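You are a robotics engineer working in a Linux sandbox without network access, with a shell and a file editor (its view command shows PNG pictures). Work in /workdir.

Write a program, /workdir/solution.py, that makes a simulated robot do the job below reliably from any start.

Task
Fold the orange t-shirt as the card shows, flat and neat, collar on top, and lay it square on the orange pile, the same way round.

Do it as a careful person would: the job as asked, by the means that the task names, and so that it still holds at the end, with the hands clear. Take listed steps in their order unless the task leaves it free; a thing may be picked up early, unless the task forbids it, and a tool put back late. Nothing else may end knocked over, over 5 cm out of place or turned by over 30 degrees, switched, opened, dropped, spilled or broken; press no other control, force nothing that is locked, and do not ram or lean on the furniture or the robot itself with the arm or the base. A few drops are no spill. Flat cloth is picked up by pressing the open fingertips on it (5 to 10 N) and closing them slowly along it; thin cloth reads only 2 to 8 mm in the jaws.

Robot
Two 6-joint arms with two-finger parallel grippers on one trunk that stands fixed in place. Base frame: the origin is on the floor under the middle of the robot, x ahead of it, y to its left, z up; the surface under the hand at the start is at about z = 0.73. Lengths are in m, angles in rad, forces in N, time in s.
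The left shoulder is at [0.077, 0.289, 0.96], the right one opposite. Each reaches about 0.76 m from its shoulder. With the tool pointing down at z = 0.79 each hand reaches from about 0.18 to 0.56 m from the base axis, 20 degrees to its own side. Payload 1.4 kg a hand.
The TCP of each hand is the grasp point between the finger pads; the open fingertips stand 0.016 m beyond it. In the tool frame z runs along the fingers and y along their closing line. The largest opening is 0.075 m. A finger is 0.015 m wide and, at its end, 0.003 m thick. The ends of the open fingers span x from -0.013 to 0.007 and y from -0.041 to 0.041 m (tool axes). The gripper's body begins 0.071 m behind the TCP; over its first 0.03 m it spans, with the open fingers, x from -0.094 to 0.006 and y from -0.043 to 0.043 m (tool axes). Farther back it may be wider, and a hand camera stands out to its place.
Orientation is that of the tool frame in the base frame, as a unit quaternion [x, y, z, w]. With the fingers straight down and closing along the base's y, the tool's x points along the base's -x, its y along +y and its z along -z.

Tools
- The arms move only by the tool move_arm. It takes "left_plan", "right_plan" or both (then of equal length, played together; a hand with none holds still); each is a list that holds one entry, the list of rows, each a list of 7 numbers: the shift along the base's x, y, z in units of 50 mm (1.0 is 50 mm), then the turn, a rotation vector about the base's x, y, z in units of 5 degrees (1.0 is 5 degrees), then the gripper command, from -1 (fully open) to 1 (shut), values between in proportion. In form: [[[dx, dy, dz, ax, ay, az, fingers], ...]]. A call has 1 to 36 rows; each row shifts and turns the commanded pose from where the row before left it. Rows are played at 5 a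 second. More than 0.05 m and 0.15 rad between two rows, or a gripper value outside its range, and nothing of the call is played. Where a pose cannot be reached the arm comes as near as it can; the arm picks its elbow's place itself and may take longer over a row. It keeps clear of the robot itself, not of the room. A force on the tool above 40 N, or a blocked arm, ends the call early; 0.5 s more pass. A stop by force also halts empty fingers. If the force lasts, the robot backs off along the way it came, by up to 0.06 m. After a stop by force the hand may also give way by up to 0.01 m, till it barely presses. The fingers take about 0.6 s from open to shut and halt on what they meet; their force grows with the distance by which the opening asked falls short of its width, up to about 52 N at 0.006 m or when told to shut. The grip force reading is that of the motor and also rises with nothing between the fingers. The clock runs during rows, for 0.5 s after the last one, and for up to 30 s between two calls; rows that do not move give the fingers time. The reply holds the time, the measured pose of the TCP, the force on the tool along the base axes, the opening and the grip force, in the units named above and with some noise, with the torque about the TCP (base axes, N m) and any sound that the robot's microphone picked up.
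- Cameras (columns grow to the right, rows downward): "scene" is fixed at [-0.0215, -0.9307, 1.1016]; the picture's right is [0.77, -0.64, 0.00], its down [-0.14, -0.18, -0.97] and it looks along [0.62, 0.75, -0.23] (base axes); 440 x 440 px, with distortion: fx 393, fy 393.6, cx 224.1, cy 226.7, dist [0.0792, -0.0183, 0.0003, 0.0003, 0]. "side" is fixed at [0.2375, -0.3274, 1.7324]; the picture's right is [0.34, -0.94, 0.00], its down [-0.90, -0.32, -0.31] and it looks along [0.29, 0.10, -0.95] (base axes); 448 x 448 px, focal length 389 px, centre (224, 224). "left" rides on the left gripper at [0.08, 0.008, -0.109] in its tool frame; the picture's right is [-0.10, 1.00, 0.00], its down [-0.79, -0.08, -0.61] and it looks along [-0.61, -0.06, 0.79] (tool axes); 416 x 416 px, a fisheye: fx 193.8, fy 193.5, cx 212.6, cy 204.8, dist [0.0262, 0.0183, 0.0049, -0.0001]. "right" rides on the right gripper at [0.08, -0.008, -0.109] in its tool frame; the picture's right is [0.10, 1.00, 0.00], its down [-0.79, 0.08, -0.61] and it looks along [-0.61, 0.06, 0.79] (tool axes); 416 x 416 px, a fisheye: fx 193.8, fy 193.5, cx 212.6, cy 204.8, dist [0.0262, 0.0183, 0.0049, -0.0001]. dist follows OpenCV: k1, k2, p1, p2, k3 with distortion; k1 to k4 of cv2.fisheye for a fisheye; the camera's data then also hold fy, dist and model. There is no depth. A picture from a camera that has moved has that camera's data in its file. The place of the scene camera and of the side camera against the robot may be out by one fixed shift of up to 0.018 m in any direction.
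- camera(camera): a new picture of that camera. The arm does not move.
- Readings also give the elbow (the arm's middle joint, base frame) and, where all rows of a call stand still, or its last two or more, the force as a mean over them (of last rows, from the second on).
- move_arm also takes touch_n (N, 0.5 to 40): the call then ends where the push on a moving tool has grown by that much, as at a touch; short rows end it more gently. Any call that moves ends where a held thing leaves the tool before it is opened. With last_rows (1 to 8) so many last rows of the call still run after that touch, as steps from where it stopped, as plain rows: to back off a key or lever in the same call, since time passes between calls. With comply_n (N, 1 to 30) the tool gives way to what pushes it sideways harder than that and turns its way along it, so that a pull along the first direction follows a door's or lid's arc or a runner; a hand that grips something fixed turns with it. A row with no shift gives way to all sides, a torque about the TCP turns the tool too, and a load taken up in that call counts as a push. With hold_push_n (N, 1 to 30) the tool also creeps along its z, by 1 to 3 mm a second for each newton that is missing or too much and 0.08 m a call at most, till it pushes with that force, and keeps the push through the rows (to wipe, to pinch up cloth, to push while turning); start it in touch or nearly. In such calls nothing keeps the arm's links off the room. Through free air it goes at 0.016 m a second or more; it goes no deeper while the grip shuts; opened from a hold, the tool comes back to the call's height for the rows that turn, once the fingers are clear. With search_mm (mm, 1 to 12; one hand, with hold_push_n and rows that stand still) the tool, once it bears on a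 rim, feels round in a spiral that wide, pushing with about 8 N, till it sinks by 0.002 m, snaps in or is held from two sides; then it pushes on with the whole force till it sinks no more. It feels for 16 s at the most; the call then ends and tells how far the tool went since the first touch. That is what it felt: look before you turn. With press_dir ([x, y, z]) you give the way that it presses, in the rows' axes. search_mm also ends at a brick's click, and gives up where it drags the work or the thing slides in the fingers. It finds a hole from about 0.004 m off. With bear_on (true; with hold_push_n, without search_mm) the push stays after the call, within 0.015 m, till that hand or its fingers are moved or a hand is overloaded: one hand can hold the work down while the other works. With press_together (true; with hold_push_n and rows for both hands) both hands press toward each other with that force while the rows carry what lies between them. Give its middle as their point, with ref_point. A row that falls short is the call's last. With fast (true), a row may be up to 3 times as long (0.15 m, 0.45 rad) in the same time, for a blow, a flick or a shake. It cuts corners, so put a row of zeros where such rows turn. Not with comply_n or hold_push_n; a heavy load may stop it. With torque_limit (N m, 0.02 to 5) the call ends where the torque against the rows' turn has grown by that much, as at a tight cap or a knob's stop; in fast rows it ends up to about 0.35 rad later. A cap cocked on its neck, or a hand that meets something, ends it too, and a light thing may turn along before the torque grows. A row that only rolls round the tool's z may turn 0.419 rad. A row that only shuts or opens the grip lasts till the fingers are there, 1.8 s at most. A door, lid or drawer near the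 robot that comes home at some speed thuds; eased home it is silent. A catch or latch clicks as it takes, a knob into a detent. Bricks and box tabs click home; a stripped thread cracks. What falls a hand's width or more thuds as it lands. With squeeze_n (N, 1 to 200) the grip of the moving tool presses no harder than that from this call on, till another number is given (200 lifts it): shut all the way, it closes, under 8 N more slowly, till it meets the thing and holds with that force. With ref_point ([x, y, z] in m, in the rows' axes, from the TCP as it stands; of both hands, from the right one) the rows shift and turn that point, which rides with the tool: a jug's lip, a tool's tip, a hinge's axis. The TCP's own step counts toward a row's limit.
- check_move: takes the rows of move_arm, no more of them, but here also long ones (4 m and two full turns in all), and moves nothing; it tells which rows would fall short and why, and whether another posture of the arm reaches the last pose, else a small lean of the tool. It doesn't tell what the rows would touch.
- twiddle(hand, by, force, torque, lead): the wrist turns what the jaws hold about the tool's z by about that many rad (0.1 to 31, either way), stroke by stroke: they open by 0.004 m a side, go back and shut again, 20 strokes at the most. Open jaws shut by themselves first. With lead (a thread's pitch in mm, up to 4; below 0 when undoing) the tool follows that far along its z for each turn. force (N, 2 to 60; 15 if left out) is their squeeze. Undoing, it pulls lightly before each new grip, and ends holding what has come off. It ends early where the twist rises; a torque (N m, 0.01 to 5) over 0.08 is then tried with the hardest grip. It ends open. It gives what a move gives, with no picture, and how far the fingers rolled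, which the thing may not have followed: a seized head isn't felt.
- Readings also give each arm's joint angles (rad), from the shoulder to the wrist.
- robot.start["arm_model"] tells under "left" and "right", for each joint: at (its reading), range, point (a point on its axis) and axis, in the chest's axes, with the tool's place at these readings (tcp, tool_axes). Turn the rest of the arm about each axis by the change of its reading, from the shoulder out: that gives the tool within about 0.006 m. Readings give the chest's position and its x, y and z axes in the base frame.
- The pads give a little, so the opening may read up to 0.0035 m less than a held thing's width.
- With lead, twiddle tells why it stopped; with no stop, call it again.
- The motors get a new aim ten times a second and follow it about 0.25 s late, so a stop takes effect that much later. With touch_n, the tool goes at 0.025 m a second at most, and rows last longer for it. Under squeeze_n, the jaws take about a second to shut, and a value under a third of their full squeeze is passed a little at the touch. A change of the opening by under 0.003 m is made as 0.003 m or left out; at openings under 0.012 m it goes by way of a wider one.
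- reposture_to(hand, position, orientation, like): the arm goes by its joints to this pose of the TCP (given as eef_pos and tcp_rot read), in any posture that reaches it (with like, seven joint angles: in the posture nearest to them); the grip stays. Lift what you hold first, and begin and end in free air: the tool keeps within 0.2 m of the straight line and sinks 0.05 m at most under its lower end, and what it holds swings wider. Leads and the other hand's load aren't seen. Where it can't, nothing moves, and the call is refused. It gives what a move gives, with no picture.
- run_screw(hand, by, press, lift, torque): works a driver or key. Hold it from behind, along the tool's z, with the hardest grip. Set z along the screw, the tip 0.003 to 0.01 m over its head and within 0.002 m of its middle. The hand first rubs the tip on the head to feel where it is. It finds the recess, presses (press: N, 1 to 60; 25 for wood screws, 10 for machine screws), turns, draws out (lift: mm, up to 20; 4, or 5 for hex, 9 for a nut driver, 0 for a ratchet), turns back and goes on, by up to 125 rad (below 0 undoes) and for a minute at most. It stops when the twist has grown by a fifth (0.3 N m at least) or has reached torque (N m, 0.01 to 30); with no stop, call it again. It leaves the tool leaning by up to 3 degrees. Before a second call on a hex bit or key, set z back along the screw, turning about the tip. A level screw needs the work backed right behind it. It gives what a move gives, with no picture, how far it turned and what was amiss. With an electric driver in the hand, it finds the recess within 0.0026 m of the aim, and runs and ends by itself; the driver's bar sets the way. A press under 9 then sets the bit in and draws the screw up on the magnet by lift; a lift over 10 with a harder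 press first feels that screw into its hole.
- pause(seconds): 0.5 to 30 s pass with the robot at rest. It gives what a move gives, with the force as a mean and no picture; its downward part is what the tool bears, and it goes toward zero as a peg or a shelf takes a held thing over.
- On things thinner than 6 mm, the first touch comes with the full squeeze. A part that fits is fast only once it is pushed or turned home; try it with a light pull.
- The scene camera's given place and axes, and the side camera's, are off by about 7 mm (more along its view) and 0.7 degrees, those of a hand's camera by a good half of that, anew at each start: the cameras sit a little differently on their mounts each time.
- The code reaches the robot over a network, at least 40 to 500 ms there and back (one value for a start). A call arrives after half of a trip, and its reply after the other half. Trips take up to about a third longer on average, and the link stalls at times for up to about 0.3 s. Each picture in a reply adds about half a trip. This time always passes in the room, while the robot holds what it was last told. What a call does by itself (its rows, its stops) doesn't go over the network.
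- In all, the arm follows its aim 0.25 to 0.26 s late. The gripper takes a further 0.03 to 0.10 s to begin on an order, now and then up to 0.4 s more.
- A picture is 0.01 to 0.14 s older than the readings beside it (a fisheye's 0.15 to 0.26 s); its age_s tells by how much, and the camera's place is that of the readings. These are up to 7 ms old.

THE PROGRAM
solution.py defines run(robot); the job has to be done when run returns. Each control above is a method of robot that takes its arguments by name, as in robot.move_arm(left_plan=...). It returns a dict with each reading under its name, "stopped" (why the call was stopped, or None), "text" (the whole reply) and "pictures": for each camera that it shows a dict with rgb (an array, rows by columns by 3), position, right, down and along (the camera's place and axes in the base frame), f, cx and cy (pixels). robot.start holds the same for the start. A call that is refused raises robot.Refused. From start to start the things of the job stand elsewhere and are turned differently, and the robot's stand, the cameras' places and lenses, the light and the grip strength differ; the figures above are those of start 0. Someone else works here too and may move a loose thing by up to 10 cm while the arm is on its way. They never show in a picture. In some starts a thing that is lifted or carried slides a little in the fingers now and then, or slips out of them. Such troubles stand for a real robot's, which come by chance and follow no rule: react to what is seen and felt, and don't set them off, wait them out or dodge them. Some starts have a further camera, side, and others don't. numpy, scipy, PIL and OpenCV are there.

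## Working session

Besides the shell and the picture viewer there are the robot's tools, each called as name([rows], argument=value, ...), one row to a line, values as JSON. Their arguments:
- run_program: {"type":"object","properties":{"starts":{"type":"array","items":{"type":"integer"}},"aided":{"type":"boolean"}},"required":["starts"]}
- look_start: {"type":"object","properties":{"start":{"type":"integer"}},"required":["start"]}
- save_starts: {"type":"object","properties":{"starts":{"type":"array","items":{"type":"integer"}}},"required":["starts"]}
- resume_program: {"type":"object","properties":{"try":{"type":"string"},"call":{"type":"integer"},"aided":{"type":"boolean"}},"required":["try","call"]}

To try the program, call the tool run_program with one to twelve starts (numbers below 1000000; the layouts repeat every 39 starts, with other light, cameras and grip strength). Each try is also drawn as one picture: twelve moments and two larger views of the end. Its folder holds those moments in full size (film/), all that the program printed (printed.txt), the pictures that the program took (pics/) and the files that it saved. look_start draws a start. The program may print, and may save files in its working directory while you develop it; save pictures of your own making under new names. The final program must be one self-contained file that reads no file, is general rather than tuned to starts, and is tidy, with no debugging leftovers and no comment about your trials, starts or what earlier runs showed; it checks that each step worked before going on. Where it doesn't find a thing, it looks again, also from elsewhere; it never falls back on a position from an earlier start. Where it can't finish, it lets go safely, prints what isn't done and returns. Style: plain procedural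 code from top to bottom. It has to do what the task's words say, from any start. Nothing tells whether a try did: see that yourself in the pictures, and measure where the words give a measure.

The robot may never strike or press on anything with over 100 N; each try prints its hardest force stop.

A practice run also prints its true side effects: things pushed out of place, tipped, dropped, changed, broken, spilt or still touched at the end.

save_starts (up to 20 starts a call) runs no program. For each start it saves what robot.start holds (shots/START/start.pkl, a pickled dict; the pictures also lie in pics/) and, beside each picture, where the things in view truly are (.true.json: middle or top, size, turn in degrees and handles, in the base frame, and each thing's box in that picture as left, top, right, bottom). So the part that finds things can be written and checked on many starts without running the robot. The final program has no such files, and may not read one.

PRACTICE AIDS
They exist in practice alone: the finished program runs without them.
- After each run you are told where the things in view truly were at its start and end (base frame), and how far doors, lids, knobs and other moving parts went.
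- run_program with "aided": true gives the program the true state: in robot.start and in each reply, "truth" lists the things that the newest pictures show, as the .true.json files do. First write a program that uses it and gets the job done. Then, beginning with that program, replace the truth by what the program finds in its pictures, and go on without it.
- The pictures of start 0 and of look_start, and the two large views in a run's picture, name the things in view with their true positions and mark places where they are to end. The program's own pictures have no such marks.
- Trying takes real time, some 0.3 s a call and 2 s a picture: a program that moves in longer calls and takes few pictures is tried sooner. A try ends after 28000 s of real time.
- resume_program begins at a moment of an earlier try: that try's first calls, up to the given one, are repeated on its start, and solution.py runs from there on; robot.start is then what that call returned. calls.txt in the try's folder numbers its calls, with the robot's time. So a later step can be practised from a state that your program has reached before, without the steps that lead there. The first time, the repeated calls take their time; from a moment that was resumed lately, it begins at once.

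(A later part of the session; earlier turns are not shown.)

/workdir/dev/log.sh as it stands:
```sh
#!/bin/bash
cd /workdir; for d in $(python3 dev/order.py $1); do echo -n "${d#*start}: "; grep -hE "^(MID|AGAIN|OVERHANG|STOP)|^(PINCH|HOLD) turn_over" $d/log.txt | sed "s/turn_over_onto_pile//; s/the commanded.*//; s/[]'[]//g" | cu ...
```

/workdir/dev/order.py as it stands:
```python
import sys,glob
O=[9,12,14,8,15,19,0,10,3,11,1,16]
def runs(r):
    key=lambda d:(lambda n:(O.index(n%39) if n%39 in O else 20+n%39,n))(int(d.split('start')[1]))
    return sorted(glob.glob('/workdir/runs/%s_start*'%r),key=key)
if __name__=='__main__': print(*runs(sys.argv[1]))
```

run_program(starts=[491,499,489,488,498,469,479,482,485,480,471,493], aided=true)

```text
start 491: the program ran to its end; ended at 358 s after 197 calls; force stops 0; side effects: none; picture: runs/039_start491/film.png
truly, at the start (base frame, m): orange t-shirt middle [0.484, -0.1, 0.732], its own corners (two of the hem, then the upper outer ends) [[0.224, 0.082, 0.732], [0.224, -0.282, 0.733], [0.611, -0.375, 0.733], [0.611, 0.174, 0.733]], the middle of its top edge [0.708, -0.1, 0.732], 100% lying open; folded orange t-shirt middle [0.367, -0.486, 0.761], turned -98.0 degrees; folded orange t-shirt middle [0.364, -0.489, 0.74], turned -100.0 degrees
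truly, at the end (base frame, m): orange t-shirt middle [0.359, -0.454, 0.781], its own corners (two of the hem, then the upper outer ends) [[0.465, -0.415, 0.781], [0.472, -0.464, 0.78], [0.376, -0.394, 0.787], [0.405, -0.496, 0.781]], the middle of its top edge [0.476, -0.43, 0.783], 27% lying open; folded orange t-shirt middle [0.366, -0.456, 0.761], turned -82.0 degrees; folded orange t-shirt middle [0.366, -0.448, 0.74], turned -85.0 degrees; small brown beer bottle middle [0.43, 0.453, 0.8], turned -10.0 degrees; small green beer bottle middle [0.517, 0.453, 0.8], turned 60.0 degrees; small brown beer bottle middle [0.43, 0.539, 0.8], turned -50.0 degrees; caddy floor middle [0.31, 0.535, 0.759], turned -90.0 degrees; small green beer bottle middle [0.517, 0.539, 0.8], turned 20.0 degrees; folding card middle [0.768, -0.531, 0.863], turned -93.0 degrees

start 499: the program ran to its end; ended at 304 s after 170 calls; force stops 0; side effects: none; picture: runs/039_start499/film.png
truly, at the start (base frame, m): orange t-shirt middle [0.434, 0.0, 0.732], its own corners (two of the hem, then the upper outer ends) [[0.174, 0.182, 0.732], [0.174, -0.182, 0.733], [0.561, -0.275, 0.733], [0.561, 0.274, 0.733]], the middle of its top edge [0.658, 0.0, 0.732], 100% lying open; folded orange t-shirt middle [0.33, -0.404, 0.761], turned -103.0 degrees; folded orange t-shirt middle [0.329, -0.404, 0.74], turned -106.0 degrees
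truly, at the end (base frame, m): orange t-shirt middle [0.316, -0.404, 0.781], its own corners (two of the hem, then the upper outer ends) [[0.418, -0.392, 0.785], [0.394, -0.448, 0.781], [0.369, -0.36, 0.79], [0.347, -0.443, 0.783]], the middle of its top edge [0.441, -0.434, 0.773], 29% lying open; folded orange t-shirt middle [0.333, -0.405, 0.761], turned -102.0 degrees; folded orange t-shirt middle [0.331, -0.405, 0.74], turned -105.0 degrees; small brown beer bottle middle [0.38, 0.553, 0.8], turned -10.0 degrees; folding card middle [0.734, -0.43, 0.863], turned -90.0 degrees

start 489: the program ran to its end; ended at 342 s after 195 calls; force stops 0; side effects: none; picture: runs/039_start489/film.png
truly, at the start (base frame, m): orange t-shirt middle [0.484, -0.1, 0.732], its own corners (two of the hem, then the upper outer ends) [[0.224, 0.082, 0.732], [0.224, -0.282, 0.733], [0.611, -0.375, 0.733], [0.611, 0.174, 0.733]], the middle of its top edge [0.708, -0.1, 0.732], 100% lying open; folded orange t-shirt middle [0.358, -0.487, 0.761], turned -88.0 degrees; folded orange t-shirt middle [0.356, -0.483, 0.74], turned -90.0 degrees; small brown beer bottle middle [0.43, 0.453, 0.8], turned -10.0 degrees
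truly, at the end (base frame, m): orange t-shirt middle [0.342, -0.467, 0.781], its own corners (two of the hem, then the upper outer ends) [[0.447, -0.395, 0.775], [0.443, -0.492, 0.778], [0.357, -0.401, 0.791], [0.38, -0.497, 0.781]], the middle of its top edge [0.462, -0.426, 0.778], 28% lying open; folded orange t-shirt middle [0.358, -0.464, 0.761], turned -77.0 degrees; folded orange t-shirt middle [0.357, -0.454, 0.74], turned -80.0 degrees; small brown beer bottle middle [0.43, 0.453, 0.8], turned -10.0 degrees; small green beer bottle middle [0.517, 0.453, 0.8], turned 60.0 degrees; small brown beer bottle middle [0.43, 0.539, 0.8], turned -50.0 degrees; caddy floor middle [0.31, 0.535, 0.759], turned -90.0 degrees; small green beer bottle middle [0.517, 0.539, 0.8], turned 20.0 degrees; folding card middle [0.769, -0.51, 0.863], turned -90.0 degrees

start 488: the program ran to its end; ended at 324 s after 166 calls; force stops 0; side effects: none; picture: runs/039_start488/film.png
truly, at the start (base frame, m): orange t-shirt middle [0.434, 0.0, 0.732], its own corners (two of the hem, then the upper outer ends) [[0.174, 0.182, 0.732], [0.174, -0.182, 0.733], [0.561, -0.275, 0.733], [0.561, 0.274, 0.733]], the middle of its top edge [0.658, 0.0, 0.732], 100% lying open; folded orange t-shirt middle [0.325, -0.406, 0.761], turned -92.0 degrees; folded orange t-shirt middle [0.322, -0.404, 0.74], turned -95.0 degrees
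truly, at the end (base frame, m): orange t-shirt middle [0.301, -0.41, 0.781], its own corners (two of the hem, then the upper outer ends) [[0.404, -0.39, 0.778], [0.396, -0.431, 0.779], [0.342, -0.361, 0.786], [0.329, -0.455, 0.781]], the middle of its top edge [0.43, -0.407, 0.773], 28% lying open; folded orange t-shirt middle [0.327, -0.406, 0.761], turned -92.0 degrees; folded orange t-shirt middle [0.324, -0.404, 0.74], turned -95.0 degrees; small brown beer bottle middle [0.38, 0.553, 0.8], turned -10.0 degrees; small green beer bottle middle [0.467, 0.553, 0.8], turned 60.0 degrees; folding card middle [0.713, -0.433, 0.863], turned -90.0 degrees

start 498: the program ran to its end; ended at 344 s after 167 calls; force stops 0; side effects: none; picture: runs/039_start498/film.png
truly, at the start (base frame, m): orange t-shirt middle [0.434, -0.05, 0.732], its own corners (two of the hem, then the upper outer ends) [[0.174, 0.132, 0.732], [0.174, -0.232, 0.733], [0.561, -0.325, 0.733], [0.561, 0.224, 0.733]], the middle of its top edge [0.658, -0.05, 0.732], 100% lying open; folded orange t-shirt middle [0.302, -0.434, 0.761], turned -91.0 degrees; folded orange t-shirt middle [0.299, -0.433, 0.74], turned -94.0 degrees
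truly, at the end (base frame, m): orange t-shirt middle [0.292, -0.437, 0.782], its own corners (two of the hem, then the upper outer ends) [[0.412, -0.388, 0.781], [0.405, -0.467, 0.78], [0.296, -0.386, 0.79], [0.312, -0.48, 0.781]], the middle of its top edge [0.411, -0.435, 0.78], 26% lying open; folded orange t-shirt middle [0.302, -0.434, 0.761], turned -91.0 degrees; folded orange t-shirt middle [0.299, -0.433, 0.74], turned -94.0 degrees; small brown beer bottle middle [0.38, 0.503, 0.8], turned -10.0 degrees; small green beer bottle middle [0.467, 0.503, 0.8], turned 60.0 degrees; small brown beer bottle middle [0.38, 0.589, 0.8], turned -50.0 degrees; small green beer bottle middle [0.467, 0.589, 0.8], turned 20.0 degrees

start 469: the program ran to its end; ended at 383 s after 167 calls; force stops 0; side effects: none; picture: runs/039_start469/film.png
truly, at the start (base frame, m): orange t-shirt middle [0.434, -0.05, 0.732], its own corners (two of the hem, then the upper outer ends) [[0.174, 0.132, 0.732], [0.174, -0.232, 0.733], [0.561, -0.325, 0.733], [0.561, 0.224, 0.733]], the middle of its top edge [0.658, -0.05, 0.732], 100% lying open; folded orange t-shirt middle [0.351, -0.454, 0.761], turned -69.0 degrees; folded orange t-shirt middle [0.349, -0.448, 0.74], turned -71.0 degrees; small brown beer bottle middle [0.38, 0.503, 0.8], turned -10.0 degrees; small green beer bottle middle [0.467, 0.503, 0.8], turned 60.0 degrees
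truly, at the end (base frame, m): orange t-shirt middle [0.352, -0.443, 0.782], its own corners (two of the hem, then the upper outer ends) [[0.45, -0.386, 0.788], [0.445, -0.449, 0.777], [0.369, -0.375, 0.789], [0.403, -0.483, 0.782]], the middle of its top edge [0.466, -0.397, 0.78], 28% lying open; folded orange t-shirt middle [0.364, -0.444, 0.761], turned -76.0 degrees; folded orange t-shirt middle [0.363, -0.435, 0.74], turned -79.0 degrees; small green beer bottle middle [0.467, 0.503, 0.8], turned 60.0 degrees; folding card middle [0.703, -0.483, 0.863], turned -91.0 degrees

start 479: the program ran to its end; ended at 331 s after 166 calls; force stops 0; side effects: none; picture: runs/039_start479/film.png
truly, at the start (base frame, m): orange t-shirt middle [0.484, 0.1, 0.732], its own corners (two of the hem, then the upper outer ends) [[0.224, 0.282, 0.732], [0.224, -0.082, 0.733], [0.611, -0.175, 0.733], [0.611, 0.374, 0.733]], the middle of its top edge [0.708, 0.1, 0.732], 100% lying open; folded orange t-shirt middle [0.449, -0.318, 0.761], turned -78.0 degrees; folded orange t-shirt middle [0.448, -0.309, 0.74], turned -81.0 degrees; small brown beer bottle middle [0.43, 0.653, 0.8], turned -10.0 degrees; small green beer bottle middle [0.517, 0.653, 0.8], turned 60.0 degrees
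truly, at the end (base frame, m): orange t-shirt middle [0.443, -0.323, 0.781], its own corners (two of the hem, then the upper outer ends) [[0.543, -0.248, 0.781], [0.566, -0.323, 0.779], [0.455, -0.259, 0.787], [0.486, -0.366, 0.781]], the middle of its top edge [0.558, -0.295, 0.78], 27% lying open; folded orange t-shirt middle [0.449, -0.318, 0.761], turned -78.0 degrees; folded orange t-shirt middle [0.448, -0.309, 0.74], turned -81.0 degrees; folding card middle [0.765, -0.323, 0.863], turned -89.0 degrees

start 482: the program ran to its end; ended at 377 s after 180 calls; force stops 0; side effects: none; picture: runs/039_start482/film.png
truly, at the start (base frame, m): orange t-shirt middle [0.434, 0.0, 0.732], its own corners (two of the hem, then the upper outer ends) [[0.174, 0.182, 0.732], [0.174, -0.182, 0.733], [0.561, -0.275, 0.733], [0.561, 0.274, 0.733]], the middle of its top edge [0.658, 0.0, 0.732], 100% lying open; folded orange t-shirt middle [0.33, -0.386, 0.761], turned -75.0 degrees; folded orange t-shirt middle [0.329, -0.377, 0.74], turned -77.0 degrees
truly, at the end (base frame, m): orange t-shirt middle [0.33, -0.404, 0.781], its own corners (two of the hem, then the upper outer ends) [[0.315, -0.501, 0.75], [0.444, -0.398, 0.773], [0.367, -0.338, 0.772], [0.333, -0.297, 0.773]], the middle of its top edge [0.457, -0.351, 0.743], 30% lying open; folded orange t-shirt middle [0.331, -0.386, 0.761], turned -75.0 degrees; folded orange t-shirt middle [0.329, -0.377, 0.74], turned -77.0 degrees; small brown beer bottle middle [0.38, 0.553, 0.8], turned -10.0 degrees; small green beer bottle middle [0.467, 0.553, 0.8], turned 60.0 degrees; folding card middle [0.721, -0.421, 0.863], turned -91.0 degrees

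start 485: the program ran to its end; ended at 296 s after 169 calls; force stops 0; side effects: none; picture: runs/039_start485/film.png
truly, at the start (base frame, m): orange t-shirt middle [0.434, -0.05, 0.732], its own corners (two of the hem, then the upper outer ends) [[0.174, 0.132, 0.732], [0.174, -0.232, 0.733], [0.561, -0.325, 0.733], [0.561, 0.224, 0.733]], the middle of its top edge [0.658, -0.05, 0.732], 100% lying open; folded orange t-shirt middle [0.316, -0.436, 0.761], turned -91.0 degrees; folded orange t-shirt middle [0.313, -0.433, 0.74], turned -93.0 degrees; small brown beer bottle middle [0.38, 0.503, 0.8], turned -10.0 degrees
truly, at the end (base frame, m): orange t-shirt middle [0.303, -0.439, 0.782], its own corners (two of the hem, then the upper outer ends) [[0.4, -0.4, 0.781], [0.391, -0.477, 0.782], [0.34, -0.379, 0.786], [0.341, -0.476, 0.781]], the middle of its top edge [0.43, -0.442, 0.773], 27% lying open; folded orange t-shirt middle [0.316, -0.436, 0.761], turned -90.0 degrees; folded orange t-shirt middle [0.313, -0.433, 0.74], turned -93.0 degrees; small brown beer bottle middle [0.38, 0.503, 0.8], turned -10.0 degrees; small green beer bottle middle [0.467, 0.503, 0.8], turned 60.0 degrees; small brown beer bottle middle [0.38, 0.589, 0.8], turned -50.0 degrees; small green beer bottle middle [0.467, 0.589, 0.8], turned 20.0 degrees; folding card middle [0.724, -0.475, 0.863], turned -88.0 degrees

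start 480: the program ran to its end; ended at 323 s after 168 calls; force stops 0; side effects: none; picture: runs/039_start480/film.png
truly, at the start (base frame, m): orange t-shirt middle [0.434, 0.0, 0.732], its own corners (two of the hem, then the upper outer ends) [[0.174, 0.182, 0.732], [0.174, -0.182, 0.733], [0.561, -0.275, 0.733], [0.561, 0.274, 0.733]], the middle of its top edge [0.658, 0.0, 0.732], 100% lying open; folded orange t-shirt middle [0.317, -0.372, 0.761], turned -89.0 degrees; folded orange t-shirt middle [0.314, -0.369, 0.74], turned -91.0 degrees; small brown beer bottle middle [0.38, 0.553, 0.8], turned -10.0 degrees; small green beer bottle middle [0.467, 0.553, 0.8], turned 60.0 degrees
truly, at the end (base frame, m): orange t-shirt middle [0.298, -0.374, 0.781], its own corners (two of the hem, then the upper outer ends) [[0.404, -0.325, 0.781], [0.406, -0.405, 0.787], [0.322, -0.32, 0.787], [0.331, -0.411, 0.781]], the middle of its top edge [0.422, -0.374, 0.773], 28% lying open; folded orange t-shirt middle [0.319, -0.372, 0.761], turned -88.0 degrees; folded orange t-shirt middle [0.316, -0.368, 0.74], turned -91.0 degrees; small brown beer bottle middle [0.38, 0.553, 0.8], turned -10.0 degrees; folding card middle [0.721, -0.423, 0.863], turned -93.0 degrees

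start 471: the program ran to its end; ended at 309 s after 167 calls; force stops 0; side effects: none; picture: runs/039_start471/film.png
truly, at the start (base frame, m): orange t-shirt middle [0.484, 0.1, 0.732], its own corners (two of the hem, then the upper outer ends) [[0.224, 0.282, 0.732], [0.224, -0.082, 0.733], [0.611, -0.175, 0.733], [0.611, 0.374, 0.733]], the middle of its top edge [0.708, 0.1, 0.732], 100% lying open; folded orange t-shirt middle [0.372, -0.257, 0.761], turned -95.0 degrees; folded orange t-shirt middle [0.369, -0.258, 0.74], turned -98.0 degrees
truly, at the end (base frame, m): orange t-shirt middle [0.36, -0.26, 0.781], its own corners (two of the hem, then the upper outer ends) [[0.464, -0.226, 0.78], [0.457, -0.287, 0.785], [0.383, -0.214, 0.786], [0.393, -0.307, 0.781]], the middle of its top edge [0.485, -0.273, 0.773], 28% lying open; folded orange t-shirt middle [0.377, -0.257, 0.761], turned -96.0 degrees; folded orange t-shirt middle [0.373, -0.259, 0.74], turned -99.0 degrees; folding card middle [0.757, -0.318, 0.863], turned -89.0 degrees

start 493: the program ran to its end; ended at 347 s after 163 calls; force stops 1, the hardest at 40 N; side effects: none; picture: runs/039_start493/film.png
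truly, at the start (base frame, m): orange t-shirt middle [0.434, 0.05, 0.732], its own corners (two of the hem, then the upper outer ends) [[0.174, 0.232, 0.732], [0.174, -0.132, 0.733], [0.561, -0.225, 0.733], [0.561, 0.324, 0.733]], the middle of its top edge [0.658, 0.05, 0.732], 100% lying open; folded orange t-shirt middle [0.316, -0.326, 0.761], turned -88.0 degrees; folded orange t-shirt middle [0.313, -0.321, 0.74], turned -91.0 degrees; small brown beer bottle middle [0.38, 0.603, 0.8], turned -10.0 degrees; small green beer bottle middle [0.467, 0.603, 0.8], turned 60.0 degrees
truly, at the end (base frame, m): orange t-shirt middle [0.299, -0.33, 0.781], its own corners (two of the hem, then the upper outer ends) [[0.405, -0.281, 0.779], [0.39, -0.352, 0.78], [0.326, -0.268, 0.785], [0.344, -0.376, 0.783]], the middle of its top edge [0.424, -0.314, 0.773], 27% lying open; folded orange t-shirt middle [0.319, -0.324, 0.761], turned -89.0 degrees; folded orange t-shirt middle [0.316, -0.321, 0.74], turned -92.0 degrees
```

```bash
cd /workdir && cp final_v2.py solution.py && bash dev/log.sh 039 | cut -c1-330; python3 dev/fin.py 039 end2; python3 dev/len.py 039; grep -v "^  t=\|truth\|pile " runs/039_start482/log.txt | cut -c1-200; ls runs/039_start482/*.jpg | xargs -n1 basename | tr '\n' ' '
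```

```text
480: PINCH  0.0070, 0.0073;HOLD  0.0070, 0.0073;MID mid0 0.0030 -0.0064;OVERHANG 0.0141;
482: STOP 257.7 stopped in row 2 (right hand): the held thing left the tool; ;PINCH  0.0054, 0.0062;HOLD  0.0032, 0.0062;MID mid0 0.0160 -0.0189;HOLD  0.0030, 0.0062;MID mid1 0.0130 -0.0599;HOLD  0.0030, 0.0059;MID mid2 0.0150 -0.0599;OVERHANG 0.0175;
471: STOP 228.0 stopped in row 4 (right hand): the held thing left the tool; ;PINCH  0.0083, 0.0070;HOLD  0.0083, 0.0070;MID mid0 0.0020 0.0063;OVERHANG 0.0135;
479: PINCH  0.0069, 0.0084;HOLD  0.0069, 0.0084;MID mid0 0.0070 0.0104;OVERHANG 0.0095;
469: PINCH  0.0075, 0.0073;HOLD  0.0075, 0.0073;MID mid0 -0.0040 -0.0013;OVERHANG 0.0255;
485: PINCH  0.0069, 0.0069;HOLD  0.0069, 0.0069;MID mid0 -0.0010 0.0026;OVERHANG 0.0175;
488: PINCH  0.0071, 0.0062;HOLD  0.0071, 0.0062;MID mid0 0.0010 -0.0083;OVERHANG 0.0135;
489: PINCH  0.0073, 0.0078;HOLD  0.0070, 0.0073;MID mid0 -0.0110 -0.0023;HOLD  0.0070, 0.0073;MID mid1 -0.0030 -0.0013;OVERHANG 0.0215;
491: PINCH  0.0077, 0.0080;HOLD  0.0073, 0.0077;MID mid0 -0.0030 -0.0048;OVERHANG 0.0135;
493: STOP 256.1 stopped in row 1 (left hand): the force on the tool passed its limit at 40 N (t;PINCH  0.0076, 0.0068;HOLD  0.0074, 0.0068;MID mid0 -0.0010 0.0031;OVERHANG 0.0135;
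498: PINCH  0.0073, 0.0077;HOLD  0.0073, 0.0077;MID mid0 0.0030 -0.0005;OVERHANG 0.0135;
499: STOP 77.1 stopped in row 4 (left hand): the held thing left the tool; ;PINCH  0.0067, 0.0085;HOLD  0.0066, 0.0084;MID mid0 0.0020 -0.0001;OVERHANG 0.0215;
480 end2  fold u -132 -129 v  104 -110 | far u   89   96 v  103  -93 | neck  103  -6   2 | top 31 | hem u   87   86 z  10 | yaw   1 7.0 7.3 A0 S0 
482 end2  fold u -120  -90 v   59 -129 | far u  125  126 v   97  -98 | neck  131   1 -28 | top 37 | hem u  -45  106 z -21 | yaw  14 5.4 6.2 A0 S1 
471 end2  fold u -125 -120 v   98 -113 | far u   90  103 v   99 -102 | neck  109  -5   2 | top 27 | hem u   83   83 z   9 | yaw  -5 8.3 7.0 A0 S1 
479 end2  fold u -114 -107 v   96 -111 | far u  105  107 v  104 -102 | neck  111   0   9 | top 30 | hem u  106  113 z   8 | yaw  12 6.9 8.4 A0 S0 
469 end2  fold u -119 -120 v  101 -100 | far u   98  105 v  111  -84 | neck  110  21   9 | top 26 | hem u   97   77 z   6 | yaw  21 7.5 7.3 A0 S0 
485 end2  fold u -119 -122 v   91 -105 | far u   92  114 v   98  -98 | neck  114  -6   2 | top 29 | hem u   84   75 z  10 | yaw  -1 6.9 6.9 A0 S0 
488 end2  fold u -132 -142 v  101 -101 | far u   95   94 v   88 -102 | neck  103   3   2 | top 26 | hem u   76   70 z   7 | yaw  -2 7.1 6.2 A0 S0 
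489 end2  fold u -119 -130 v  106  -99 | far u   93  106 v  109  -83 | neck  110  14   7 | top 28 | hem u  102   77 z   4 | yaw   2 7.3 7.8 A0 S0 
491 end2  fold u -106 -123 v  103  -96 | far u  103   97 v  108  -99 | neck  113  10  12 | top 29 | hem u  104  104 z   9 | yaw  -8 7.7 8.0 A0 S0 
493 end2  fold u -135 -125 v   81 -109 | far u   81  102 v  104  -89 | neck  105   8   2 | top 30 | hem u   87   71 z   8 | yaw   2 7.6 6.8 A0 S1 
498 end2  fold u -106 -113 v   96  -99 | far u  105   90 v  100 -106 | neck  109   1   9 | top 34 | hem u  109  104 z   9 | yaw  -1 7.3 7.7 A0 S0 
499 end2  fold u -121 -131 v  103 -107 | far u   98  107 v   97 -104 | neck  112  -6   2 | top 29 | hem u   80   69 z  10 | yaw -13 6.7 8.5 A0 S1 
039 469    30    51   242  7.5  7.3   230   110  -120   -13   -11     4
039 471    40    40   244  8.3  7.0   234   109  -125   -26   -17    -5
039 479    20    17   240  6.9  8.4   225   111  -114     2    -7    -4
039 480    29    31   239  7.0  7.3   235   103  -132   -16   -21    -1
039 482    49    53   253  5.4  6.2   251   131  -120   -25    -6   -17
039 485    48    54   244  6.9  6.9   236   114  -122   -30   -13    -3
039 488    42    49   249  7.1  6.2   245   103  -142   -27   -26    -5
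039 489    44    53   243  7.3  7.8   240   110  -130    -8   -16     1
039 491    21    12   237  7.7  8.0   235   113  -123    -9    -7     3
039 493    29    51   247  7.6  6.8   240   105  -135   -18   -20    -6
039 498    27    26   239  7.3  7.7   222   109  -113     0   -10    -3
039 499    43    55   246  6.7  8.5   242   112  -131   -31   -17    -3
hemL hemR len | pinL pinR | len neck fold hem-neck cu cv
[  35.    41.   243.6    7.1    7.3  236.2  110.8 -125.4  -16.7  -14.2
   -3.2] 
 [ 9.7 14.7  4.5  0.7  0.7  7.6  6.9  8.2 10.9  6.1  5.1]
  spot [0.15 0.   0.  ] cover 0.64
  spot [ 0.33   -0.39    0.2094] cover 0.55
PILE [ 0.3279 -0.3889  0.2507]
STEP turn_sideways
  spot [ 0.17    0.001  -0.0039] cover 0.84
SEE flat guess [ 0.1743 -0.0005 -0.0039] found [ 0.1738 -0.0013 -0.0037]
AGREE turn_sideways 0.999
STEP turn_face_down
  spot [ 0.4798  0.34   -1.5702] cover 0.81
SEE turned guess [ 0.4923  0.3422 -1.64  ] found [ 0.4825  0.3441 -1.5888]
AGREE turn_face_down 1.000
PINCH turn_face_down ['0.0032', '0.0027']
HOLD turn_face_down ['0.0032', '0.0027']
STEP fold_second_side
  spot [ 0.6108  0.35   -1.5708] cover 0.91
SEE flipped guess [ 0.5885  0.3425 -1.5708] found [ 0.6036  0.3512 -1.5558]
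AGREE fold_second_side 1.000
PINCH fold_second_side ['0.0032', '0.0019']
HOLD fold_second_side ['0.0030', '0.0019']
STEP turn_collar_away
  spot [ 0.5963  0.35   -1.5558] cover 0.92
SEE sides guess [ 0.6036  0.3512 -1.5558] found [ 0.5948  0.343  -1.5344]
AGREE turn_collar_away 1.000
  spot [ 0.33   -0.39    0.2793] cover 0.64
PILE [ 0.3293 -0.39    0.2455]
STEP fold_hem_up
  spot [ 0.2318 -0.0399  0.12  ] cover 0.90
SEE strip guess [ 0.2368 -0.0418  0.12  ] found [ 0.231  -0.0327  0.092 ]
AGREE fold_hem_up 0.997
PINCH fold_hem_up ['0.0024', '0.0027']
HOLD fold_hem_up ['0.0022', '0.0022']
STEP turn_round
  spot [ 0.61    0.     -3.1194] cover 0.87
SEE packet guess [ 0.5965  0.0044 -3.0496] found [ 0.6056  0.0038 -3.1252]
AGREE turn_round 0.994
STEP turn_round
  spot [ 0.42   -0.04   -1.5662] cover 0.86
SEE half guess [ 0.415  -0.05   -1.5662] found [ 0.4201 -0.0515 -1.5957]
AGREE turn_round 0.983
STEP turn_over_onto_pile
  spot [ 0.41   -0.05    0.0046] cover 0.87
SEE round guess [ 0.415  -0.05    0.0046] found [ 0.4195 -0.0504 -0.0167]
  spot [ 0.42   -0.05    0.2182] cover 0.87
SEE round guess [ 0.415  -0.05    0.2182] found [ 0.4217 -0.0493  0.1944]
  spot [ 0.33   -0.39    0.2793] cover 0.64
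PILE [ 0.3291 -0.3897  0.2478]
STOP 257.7 stopped in row 2 (right hand): the held thing left the tool; the commanded pose is now the measured one
MID mid0 0.0160 -0.0189
MID mid1 0.0130 -0.0599
MID mid2 0.0150 -0.0599
OVERHANG 0.0175
v01_flat.jpg v02_flat_scene.jpg v03_turned.jpg v04_turned_scene.jpg v05_flipped.jpg v06_flipped_scene.jpg v07_sides.jpg v08_sides_scene.jpg v09_strip.jpg v10_strip_scene.jpg v11_packet.jpg v12_packet_scene.jpg v13_half.jpg v14_half_scene.jpg v15_round.jpg v16_round_scene.jpg v17_round.jpg v18_round_scene.jpg v19_carry0_scene.jpg v20_mid0_scene.jpg v21_carry1_scene.jpg v22_mid1_scene.jpg v23_carry2_scene.jpg v24_mid2_scene.jpg v25_end2_scene.jpg 
```

```bash
cd /workdir; wc -l src/*.py solution.py; cat src/c_job.py
```

```text
   529 src/a_core.py
   211 src/b_hands.py
   374 src/c_job.py
  1114 solution.py
  2228 total


# ---------------------------------------------------------------- the steps
# A step takes the shirt's frame, its rim in that frame and the number of tries so far, and returns where it should lie.

def turn_sideways(frame, rim, tries):
    """Slide the flat shirt a quarter turn, so that its hem lies at the left hand and its collar at the right."""
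    y = placed(frame, MIDDLE)[1]
    stops = [(0.47, y + 0.085, -0.47), (0.475, y + 0.09, -1.1), (0.475, min(y + 0.095, 0.18), -1.64)]
    spots = {'left': ((0.11, 0.14), tool(0)), 'right': ((0.39, -0.15), tool(90))}
    return slide(frame, MIDDLE, stops, spots, FLAT_RIM)


def turn_face_down(frame, rim, tries):
    """Lift the shirt by the line of its first side fold and lay it away from the robot: face down, that side in."""
    v = -HALF_WIDTH - 0.008
    ends = {'left': crossing(edge(rim, (0, -0.16), (0, 0), 0.02), [(0, v), (1, v)])[0] + 0.012,
            'right': crossing(edge(rim, (0.486, -0.078), (0.451, -0.169), 0.02), [(0, v), (1, v)])[0] - 0.014}
    pinch({hand: (point(frame, ends[hand] + 0.004 * tries * s, v, FLAT_RIM), facing(hand))
           for hand, s in SIDE.items()}, 0.04 + 0.004 * tries)
    (x, y), half = grip_span()

    def carry(*ways):
        return {hand: [((x, y + s * (half + 0.003), z), tool(-90 * s, tilt), 0, 0) for x, z, tilt in ways]
                for hand, s in SIDE.items()}

    move(carry((x, 0.79, 0), (x, 0.93, 8), (0.3, 1.05, 25), (0.255, 1.085, 30),
               *[(0.247 + 0.002 * k, 1.1 + 0.008 * k, 32) for k in range(6)]), speed=0.18, rest=5)
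    check_hold()
    move(carry((0.305, 1.112, 30), (0.375, 1.067, 26), (0.45, 1.005, 22), (0.51, 0.945, 19), (0.555, 0.895, 19),
               (0.593, 0.86, 23), (0.623, 0.82, 27), (0.647, 0.787, 31), (0.666, 0.761, 35), (0.675, 0.75, 36)),
         speed=0.7)
    move({hand: [(S.goal[hand][0] + z * UP, None, 0.03, 0) for z in (0.0005, 0.001, 0.0015, 0.002, 0.07)]
          for hand in HANDS}, speed=0.18)
    return frame_at((0.69 - HALF_WIDTH, y - 0.013), -np.pi / 2, MIDDLE)


def fold_second_side(frame, rim, tries):
    """Take the near side by its hem corner and its sleeve's tip, and fold it in to leave the card's width."""
    far = edge(rim, (0.04, HALF_WIDTH), (0.42, HALF_WIDTH))
    corner = crossing(edge(rim, (0.02, -0.182), (0.26, -0.182), 0.04), edge(rim, (0, -0.16), (0, 0.08)))
    neck = edge(rim, (NECK, -0.03), (NECK, 0.03), 0.025)[:, 0].mean()
    cuff = rim[near((0.37, -0.27), 0.07)(rim)]
    if len(cuff) < 3:
        raise Again('the sleeve was not found')
    out = cuff @ [0.236, -0.972]
    tip = cuff[out > out.max() - 0.003].mean(0)
    opening, onward = 0.034 + 0.004 * tries, direction(frame, 0, 1)
    places = {'left': corner + [0.013, 0], 'right': tip + [-0.005, 0.002]}
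    hold = {hand: facing(hand, 0, np.degrees(frame[2]) + 90) for hand in HANDS}
    pinch({hand: (point(frame, u, v + opening / 2 + 0.003 * tries, FLAT_RIM), hold[hand])
           for hand, (u, v) in places.items()}, opening)
    ways = {}
    curl = np.clip([neck - 0.101, -0.279] - tip, [-0.015, -0.008], [0.015, 0.008])
    for hand, spread, tilt, top in (('left', 0, 25, 0.747), ('right', curl, 37, 0.753)):
        held = local_to(frame, where(hand)[0][:2])
        u, v = held + spread
        fold = beside(far, held[0]) - 2 * HALF_WIDTH - 0.002
        radius = fold - v - opening / 2
        arc = ((-0.6, -0.004, 0.42, 0.742, 0), (0, 0.004, 0.92, 0.74, 0.2), (0.55, -0.002, 0.5, 0.75, 0.6),
               (1, -0.014, 0, top + 0.006, 1), (1, -0.012, 0, top, 1))
        ways[hand] = [(point(frame, held[0], held[1] + 0.004, 0.754), None, 0, 0)]
        ways[hand] += [(point(frame, u, fold + a * radius + b, z + k * radius), tilted(hold[hand], t * tilt, onward))
                       for a, b, k, z, t in arc]
    move(ways, speed=0.14, rest=1)
    check_hold()
    let_go(onward, 0.05, 0.045, unhook='right')
    return frame


def strip_sides(rim):
    """The two long edges of the shirt with its sides in, which have to be about the card's width apart."""
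    left, right = (edge(rim, (0.02, s * HALF_WIDTH), (0.44, s * HALF_WIDTH)) for s in (1, -1))
    if abs((left - right)[:, 1].mean() - 2 * HALF_WIDTH) > 0.035:
        raise Again('the sides are not folded in to the right width')
    return left, right


def turn_collar_away(frame, rim, tries):
    """Slide the shirt a quarter turn back, so that its hem lies near the robot."""
    strip_sides(rim)
    if np.sum((np.abs(rim[:, 1]) > HALF_WIDTH + 0.04) & (np.abs(rim[:, 0] - 0.33) < 0.1)) > 5:
        raise Again('a sleeve sticks out')
    y = placed(frame, MIDDLE)[1]
    lane = np.clip(y - 0.105, -0.02, 0.06)
    stops = [(0.49, (y + lane) / 2 + 0.01, -np.pi / 4), (0.485, lane, 0.12)]
    spots = {'left': ((0.07, 0), tool(-90)), 'right': ((0.42, -0.06), tool(0))}
    return slide(frame, MIDDLE, stops, spots, TWO_LAYERS, 20)


def far_hold(tip):
    """The most upright orientation in which the left hand reaches a place over the pile with the packet."""
    options = sorted((lean + yaw / 2, lean, yaw) for lean in range(42, 81, 3) for yaw in (10, 20, 30))
    return max((facing('left', lean, np.degrees(S.pile[2]) + yaw) for _, lean, yaw in options),
               key=lambda R: min(room('left', tip, R), 0.02))


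def left_reaches(u, v, z):
    tip = point(S.pile, u, v, z)
    return room('left', tip, far_hold(tip)) > 0.003


def look_at_pile():
    return look_right([(S.pile[:2] + [0.06, 0], 0), (S.pile[:2] + [0, -0.06], -90)])


def draw_pile_nearer(shirt):
    """Where the left hand cannot reach the pile's far left corner, draw that corner a little toward it."""
    corner = 0.07, GRIP + 0.006
    home = S.pile = find_pile(look_at_pile(), shirt, 0.2)
    for _ in range(3):
        spare = PILE_SHIFT - np.linalg.norm(S.pile[:2] - home[:2])
        if left_reaches(*corner, LAY_HEIGHT) or spare < 0.005 or abs(S.pile[2] - home[2]) > PILE_TURN:
            return
        start = placed(S.pile, corner)
        end = start + min(0.028, spare + 0.004) * unit(S.base['left'][:2] - start)
        move({'right': [raised('right', 0.87), (at_height(start, 0.87), tool(-45), 0)]})
        slide(S.pile, corner, [(*end, S.pile[2])], {'right': (corner, tool(-45))}, PILE_TOP)
        S.pile = find_pile(look_at_pile(), shirt, 0.2)


def left_grip():
    """How far from the packet's middle line the left hand has to hold it to reach the pile's far end."""
    return next((v for v in np.arange(GRIP, 0.086, 0.002) if left_reaches(HALF_LENGTH - PLEAT, v, LAY_HEIGHT)), 0.086)


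def fold_hem_up(frame, rim, tries):
    """Take the hem by its corners and lay it, in a taut arc, on the shoulders."""
    left, right = strip_sides(rim)
    hem = edge(rim, (0, -0.08), (0, 0.08))
    corners = {'left': crossing(left, hem), 'right': crossing(right, hem)}
    fold = edge(rim, (NECK, -0.03), (NECK, 0.03), 0.02)[:, 0].mean() - FOLD_TO_NECK
    slant = np.clip((corners['left'][0] - corners['right'][0]) / 2, -0.002, 0.007)
    opening, onward = 0.032 + 0.005 * tries, direction(frame, 1, 0)
    hold = {hand: facing(hand, 33, np.degrees(frame[2])) for hand in HANDS}
    pinch({hand: (point(frame, *corners[hand] + [opening / 2 - 0.002 + 0.003 * tries, -0.012 * s], TWO_LAYERS),
                  hold[hand]) for hand, s in SIDE.items()}, opening, 6)
    held = {hand: local_to(frame, where(hand)[0][:2]) for hand in HANDS}
    half = min((corners['left'][1] - corners['right'][1]) / 2 - 0.007, grip_span()[1] + 0.008)
    start, middle = (held['left'][1] + held['right'][1]) / 2, (left[1, 1] + right[1, 1]) / 2
    end = start + middle - (corners['left'][1] + corners['right'][1]) / 2 - (left_grip() - GRIP) / 2
    arc = ((-0.93, -0.015, 0.12, 0.745, 0), (-0.5, -0.005, 0.55, 0.74, 0), (-0.05, 0, 1, 0.731, 3),
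           (0.1, 0, 1, 0.731, 6), (0.55, 0, 0.55, 0.745, 22), (1, -0.01, 0, 0.773, 45))
    ways = {}
    for hand, s in SIDE.items():
        crease = fold + s * slant
        radius = crease - 0.007 - held[hand][0] - opening / 2
        ways[hand] = [(point(frame, crease + a * radius + b, np.interp(a, [-1, 1], [start, end]) + s * half,
                             z + k * radius), tilted(hold[hand], tilt, onward), 0, 0) for a, b, k, z, tilt in arc]
    move(ways, speed=0.17, rest=1)
    check_hold()
    let_go(onward, 0.04, 0.035)
    return np.r_[placed(frame, [fold + HALF_LENGTH, middle]), frame[2] - np.pi]


def packet_length(rim):
    """The packet's length from its shoulders to its fold, which has to be about the card's."""
    shoulders, fold = (edge(rim, (s * HALF_LENGTH, -0.08), (s * HALF_LENGTH, 0.08))[:, 0].mean() for s in (-1, 1))
    if abs(fold - shoulders - 2 * HALF_LENGTH) > 0.025:
        raise Again('the hem is not folded up to the right length')
    return fold - shoulders


def pickup():
    """The frame, beside the pile, in which both hands can take the packet by its open end."""
    lane = max(S.pile[1] + 0.31, -0.05)
    return np.array([0.415, lane, np.radians(16 + 70 * lane)])


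def turn_round(frame, rim, tries):
    """Slide the packet, pressed along a diagonal, toward its pickup frame; a stroke turns it a quarter at the most."""
    packet_length(rim)
    goal, slack = pickup(), 0.11
    way = np.copysign(1, goal[2] - frame[2])
    first = way * ((way * frame[2] + np.pi / 4 + 1.05) % (np.pi / 2) - 1.05)
    stroke = way * min(abs(goal[2] - frame[2]) + slack, 0.9 - way * first)
    stops = [(min(frame[0], 0.44), (frame[1] + goal[1]) / 2, frame[2] + stroke / 10), (*goal[:2], frame[2] + stroke)]
    spots = {hand: (spin2(first - frame[2]) @ [0, 0.0935 * s] + [0.007, 0], facing(hand, 29, np.degrees(first) / 2))
             for hand, s in SIDE.items()}
    slide(frame, (0, 0), stops, spots, 0.74, follow=0.5)
    return np.r_[goal[:2], frame[2] + stroke - way * slack]


def packet_hold(hand, heading, lean=40):
    """The left hand leans in, for reach. The right one stands more upright, with its camera inboard."""
    return facing(hand, lean, heading) if hand == 'left' else tool(heading - 90, 16, heading + 90)


def take_packet(frame, rim, pleat, least):
    """Pinch hem and shoulders together, and return the grip.

    That is the packet's length, the cloth gathered in the jaws, how much more of it is in the right ones, how far left
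    of the packet's middle line the hands' middle is, and half their distance."""
    heading, inward, length = np.degrees(frame[2]), direction(frame, 1, 0), packet_length(rim)
    middle = np.mean([beside(edge(rim, (-0.085, s * HALF_WIDTH), (0.085, s * HALF_WIDTH)), -0.05) for s in (1, -1)])
    across, opening = {'left': middle + left_grip(), 'right': middle - GRIP}, min(pleat + 0.008, WIDEST)
    shoulders = rim[(rim[:, 0] < -0.08) & (np.abs(rim[:, 1:] - list(across.values())).min(1) < 0.008), 0]
    if len(shoulders) < 4:
        raise Again("the packet's open end was not found")
    u = np.median(shoulders) + pleat - opening / 2
    move({'right': [(point(frame, u, across['right'], 0.93), packet_hold('right', heading))]})
    pinch({hand: (point(frame, u, across[hand], 0.737), tilted(packet_hold(hand, heading), 6, inward))
           for hand in HANDS}, opening, 5, least)
    between, half = grip_span()
    aside = local_to(frame, between)[1] - middle
    return SimpleNamespace(length=length, pleat=pleat, skew=SKEW, aside=aside + 0.002, half=half + 0.002)


def fold_end(length):
    """How far the right hand sees the fold end of the laid packet too far to the right, and too far onward."""
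    view, local = take('right')[0], grid(-0.19, 0.02, -0.17, 0, 0.001)
    cloth = sample(view, view.cloth, np.dstack([placed(S.pile, local), np.full(local.shape[:2], PILE_TOP + 0.015)]))
    cloth = cv2.morphologyEx((cloth > 0.5).astype(np.uint8), cv2.MORPH_OPEN, np.ones((3, 3)))
    u, v = local[:, 0, 0], local[0, :, 1]
    side = np.median(v[cloth.argmax(1)][(u > -0.095) & (u < -0.06)])
    fold = np.median(u[cloth.argmax(0)][(v > -0.09) & (v < -0.06)])
    return -HALF_WIDTH - 0.0035 - side, fold + length / 2 + 0.002


def way_over_pile(grip):
    """Both hands' poses on the way that lays the hanging packet down, as a function of the share of that way."""
    heading, onward = np.degrees(S.pile[2]), direction(S.pile, 1, 0)
    first = max(LAY_START, (PLATE[0] + 0.007 - S.pile[0] + grip.half * abs(onward[1])) / onward[0])
    pleat = {s: grip.pleat - s * grip.skew / 2 for s in (1, -1)}
    end = {s: (grip.length / 2 - pleat[s] + 0.005, grip.aside + s * grip.half) for s in (1, -1)}
    shift = next((d for d in np.arange(0, 0.01, 0.002) if left_reaches(end[1][0], end[1][1] + d, LAY_HEIGHT)), 0.01)

    def place(s, t):
        (u, v), hang = end[s], PILE_TOP + grip.length - pleat[s] + 0.013
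        z = LAY_HEIGHT + (hang - LAY_HEIGHT) * np.interp(t, [0, 0.27, 0.66, 0.88, 1], [1, 0.82, 0.46, 0.2, 0])
        return np.array([first + t * (u - first), v + t * shift, z])

    last = next((t for t in np.arange(1, 0.6, -0.03) if left_reaches(*place(1, t))), 0.6)
    stretched = far_hold(point(S.pile, *place(1, last)))

    def poses(t, higher=0.0, leftward=0.0):
        left = stretched if t > 0.5 else facing('left', 60, min(heading, 90 * t - 10 - 0.3 * heading))
        right = tilted(packet_hold('right', heading), np.interp(t, [0.66, 1], [0, 8]), onward)
        return {'left': (point(S.pile, *place(1, min(t, last)) + [0, leftward, higher]), left, 0, 0),
                'right': (point(S.pile, *place(-1, t) + [0, leftward, higher]), right, 0, 0)}

    return poses


def lift_packet(heading, grip):
    """Raise the pinched end till the packet hangs, and carry it to above the start of the way over the pile."""
    def carried(at, u, z, lean=40):
        return {hand: (point(at, u, s * grip.half, z), packet_hold(hand, np.degrees(at[2]), lean), 0, 0)
                for hand, s in SIDE.items()}

    way = way_over_pile(grip)
    x, y, z = np.mean([pose[0] for pose in way(0, 0.035).values()], 0)
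    start = np.r_[grip_span()[0], heading]
    midway = (start + [x, y, S.pile[2]]) / 2
    move(paths(carried(start, 0.01, 0.8), carried(start, 0.035, 0.88), carried(start, 0.06, 0.95),
               carried(start, 0.05, z, 45), carried(midway, 0.03, z, 50), way(0, 0.035, 0.03), way(0, 0.032, 0.008)),
         speed=0.13)


def lay_packet(grip):
    """Lay the hanging packet down and let go; where its fold end misses the pile's, lift it and lay it anew first."""
    for attempts_left in (2, 1, 0):
        way = way_over_pile(grip)
        move(paths(way(0, 0.03)), speed=0.08, rest=6)
        settle(HANDS, 0.004, 1)
        check_hold()
        move(paths(*map(way, (0, 0.27, 0.66, 0.88, 1))), speed=0.12, rest=3)
        rightward, onward = fold_end(grip.length)
        if (abs(rightward) < 0.0075 and abs(onward) < 0.011) or not attempts_left or not holding():
            break
        move(paths(*map(way, (0.88, 0.66, 0.27, 0)), way(0, 0.03)), speed=0.12)
        grip.pleat += 0.7 * np.clip(onward - rightward / 2, -0.03, 0.03)
        grip.skew = np.clip(grip.skew + 0.8 * rightward, -0.02, 0.02)
    let_go(direction(S.pile, 1, 0), 0.05, grip.pleat - 0.01)


def turn_over_onto_pile(frame, rim, tries):
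    """Lift the packet by its open end till it hangs, and lay it on the pile from the near edge on, collar up."""
    for _ in range(3):
        if np.any(np.abs(frame - pickup()) > [0.025, 0.025, 0.11]):
            frame, rim = find(PACKET, turn_round(frame, rim, tries), PACKET_RIM)
    move({'left': [((0.36, 0.25, 0.95), facing('left', 25, np.degrees(frame[2])))]})
    S.pile = find_pile(look_at_pile(), frame[:2], 0.17)
    grip = take_packet(frame, rim, PLEAT + 0.008 * tries, BOTH_HALVES - 0.0008 * tries)
    lift_packet(frame[2], grip)
    lay_packet(grip)
    move({'left': [(where('left')[0] + [0, 0.1, 0.06], facing('left', 55)), ((0.36, 0.2, 0.97), facing('left', 25))]})
    return S.pile


def stroke_collar():
    """Stroke the top toward the collar with the right hand's open fingers, so that the pinched end lies flat."""
    heading, ways = np.degrees(S.pile[2]), [raised('right', 0.86)]
    for v in (-0.048, 0.048):
        ways += [(point(S.pile, u, v, PILE_TOP + z), tool(heading, 20, heading), 0.048, 0)
                 for u, z in ((-0.01, 0.07), (0, 0.032), (0.05, 0.028), (0.13, 0.025), (0.135, 0.07))]
    move({'right': ways}, speed=0.12)


def pat_flat():
    """Pat three rows across the packet with the right hand's open fingers."""
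    for u in (-0.077, -0.01, 0.06):
        ways = [raised('right', 0.86)]
        for v in (0.08, 0.04, 0, -0.04, -0.08):
            ways += [(point(S.pile, u, v, PILE_TOP + z), tool(np.degrees(S.pile[2]) - 90), 0.045, 0)
                     for z in (0.06, 0.02, 0.007, 0.006, 0.02, 0.06)]
        move({'right': ways}, speed=0.15)


def overhang():
    """How far the cloth on the pile is seen to stand out beyond an outline of the pile's size."""
    views, local, z = look_at_pile(), grid(-0.22, 0.22, -0.22, 0.22, 0.004), PILE_TOP + 0.005
    cloth, seen = plan_view(views, placed(refine(rim_of(views, z), PILE, S.pile), local), z)
    out = outline_distance(PILE, local.reshape(-1, 2)).reshape(seen.shape)
    mask = cv2.morphologyEx((seen & (cloth > 0.5) | (out < 0)).astype(np.uint8), cv2.MORPH_OPEN, np.ones((3, 3)))
    labels = cv2.connectedComponents(mask)[1]
    return out[labels == labels[out < -0.05][0]].max()


# ---------------------------------------------------------------- the job

def do(step, outline, guess, z):
    """Find the shirt in the shape that the last step should have left, and do the next, up to three times."""
    for tries in range(3):
        guess, rim = find(outline, guess, z)
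        try:
            return step(guess, rim, tries)
        except Again as trouble:
            reason = str(trouble)
    raise Failed(reason)


def give_up():
    """Lower what the hands hold, open them and lift them clear."""
    for hand in HANDS:
        S.goal[hand] = (*where(hand), S.opening[hand], 0.0)
    try:
        if any(S.opening[hand] == 0 and width(hand) > HELD for hand in HANDS):
            move({hand: [(np.clip(where(hand)[0], [0.3, -1, 0], [1, 1, 0.83]),)] for hand in HANDS}, speed=0.12)
        move({hand: [(None, None, WIDEST), (None,), (None,), raised(hand, 0.92)] for hand in HANDS}, speed=0.12)
    except (Failed, S.robot.Refused) as trouble:
        print('The hands could not be lifted clear:', trouble)


def run(robot):
    begin(robot)
    todo = ['face down', 'sides in', 'hem up', 'turned over onto the pile', 'flat and square on the pile']
    try:
        frame, views = survey()
        S.pile = find_pile(views, placed(frame, MIDDLE), 0.27)
        frame = do(turn_sideways, OUTLINE, frame, FLAT_RIM)
        frame = do(turn_face_down, OUTLINE, frame, FLAT_RIM)
        todo.remove('face down')

        frame = do(fold_second_side, ONE_SIDE_IN, frame, FLAT_RIM)
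        frame = do(turn_collar_away, STRIP, frame, STRIP_RIM)
        todo.remove('sides in')

        draw_pile_nearer(placed(frame, MIDDLE))
        frame = do(fold_hem_up, STRIP, frame, STRIP_RIM)
        frame = do(turn_round, PACKET, frame, PACKET_RIM)
        todo.remove('hem up')

        frame = do(turn_round, PACKET, frame, PACKET_RIM)
        do(turn_over_onto_pile, PACKET, frame, PACKET_RIM)
        todo.remove('turned over onto the pile')

        stroke_collar()
        pat_flat()
        if overhang() > 0.027:
            raise Failed("the shirt stands out beyond the pile's edges")
    except (Failed, robot.Refused) as trouble:
        give_up()
        print('Stopped, because %s. Not done: %s.' % (trouble, ', '.join(todo)))
```

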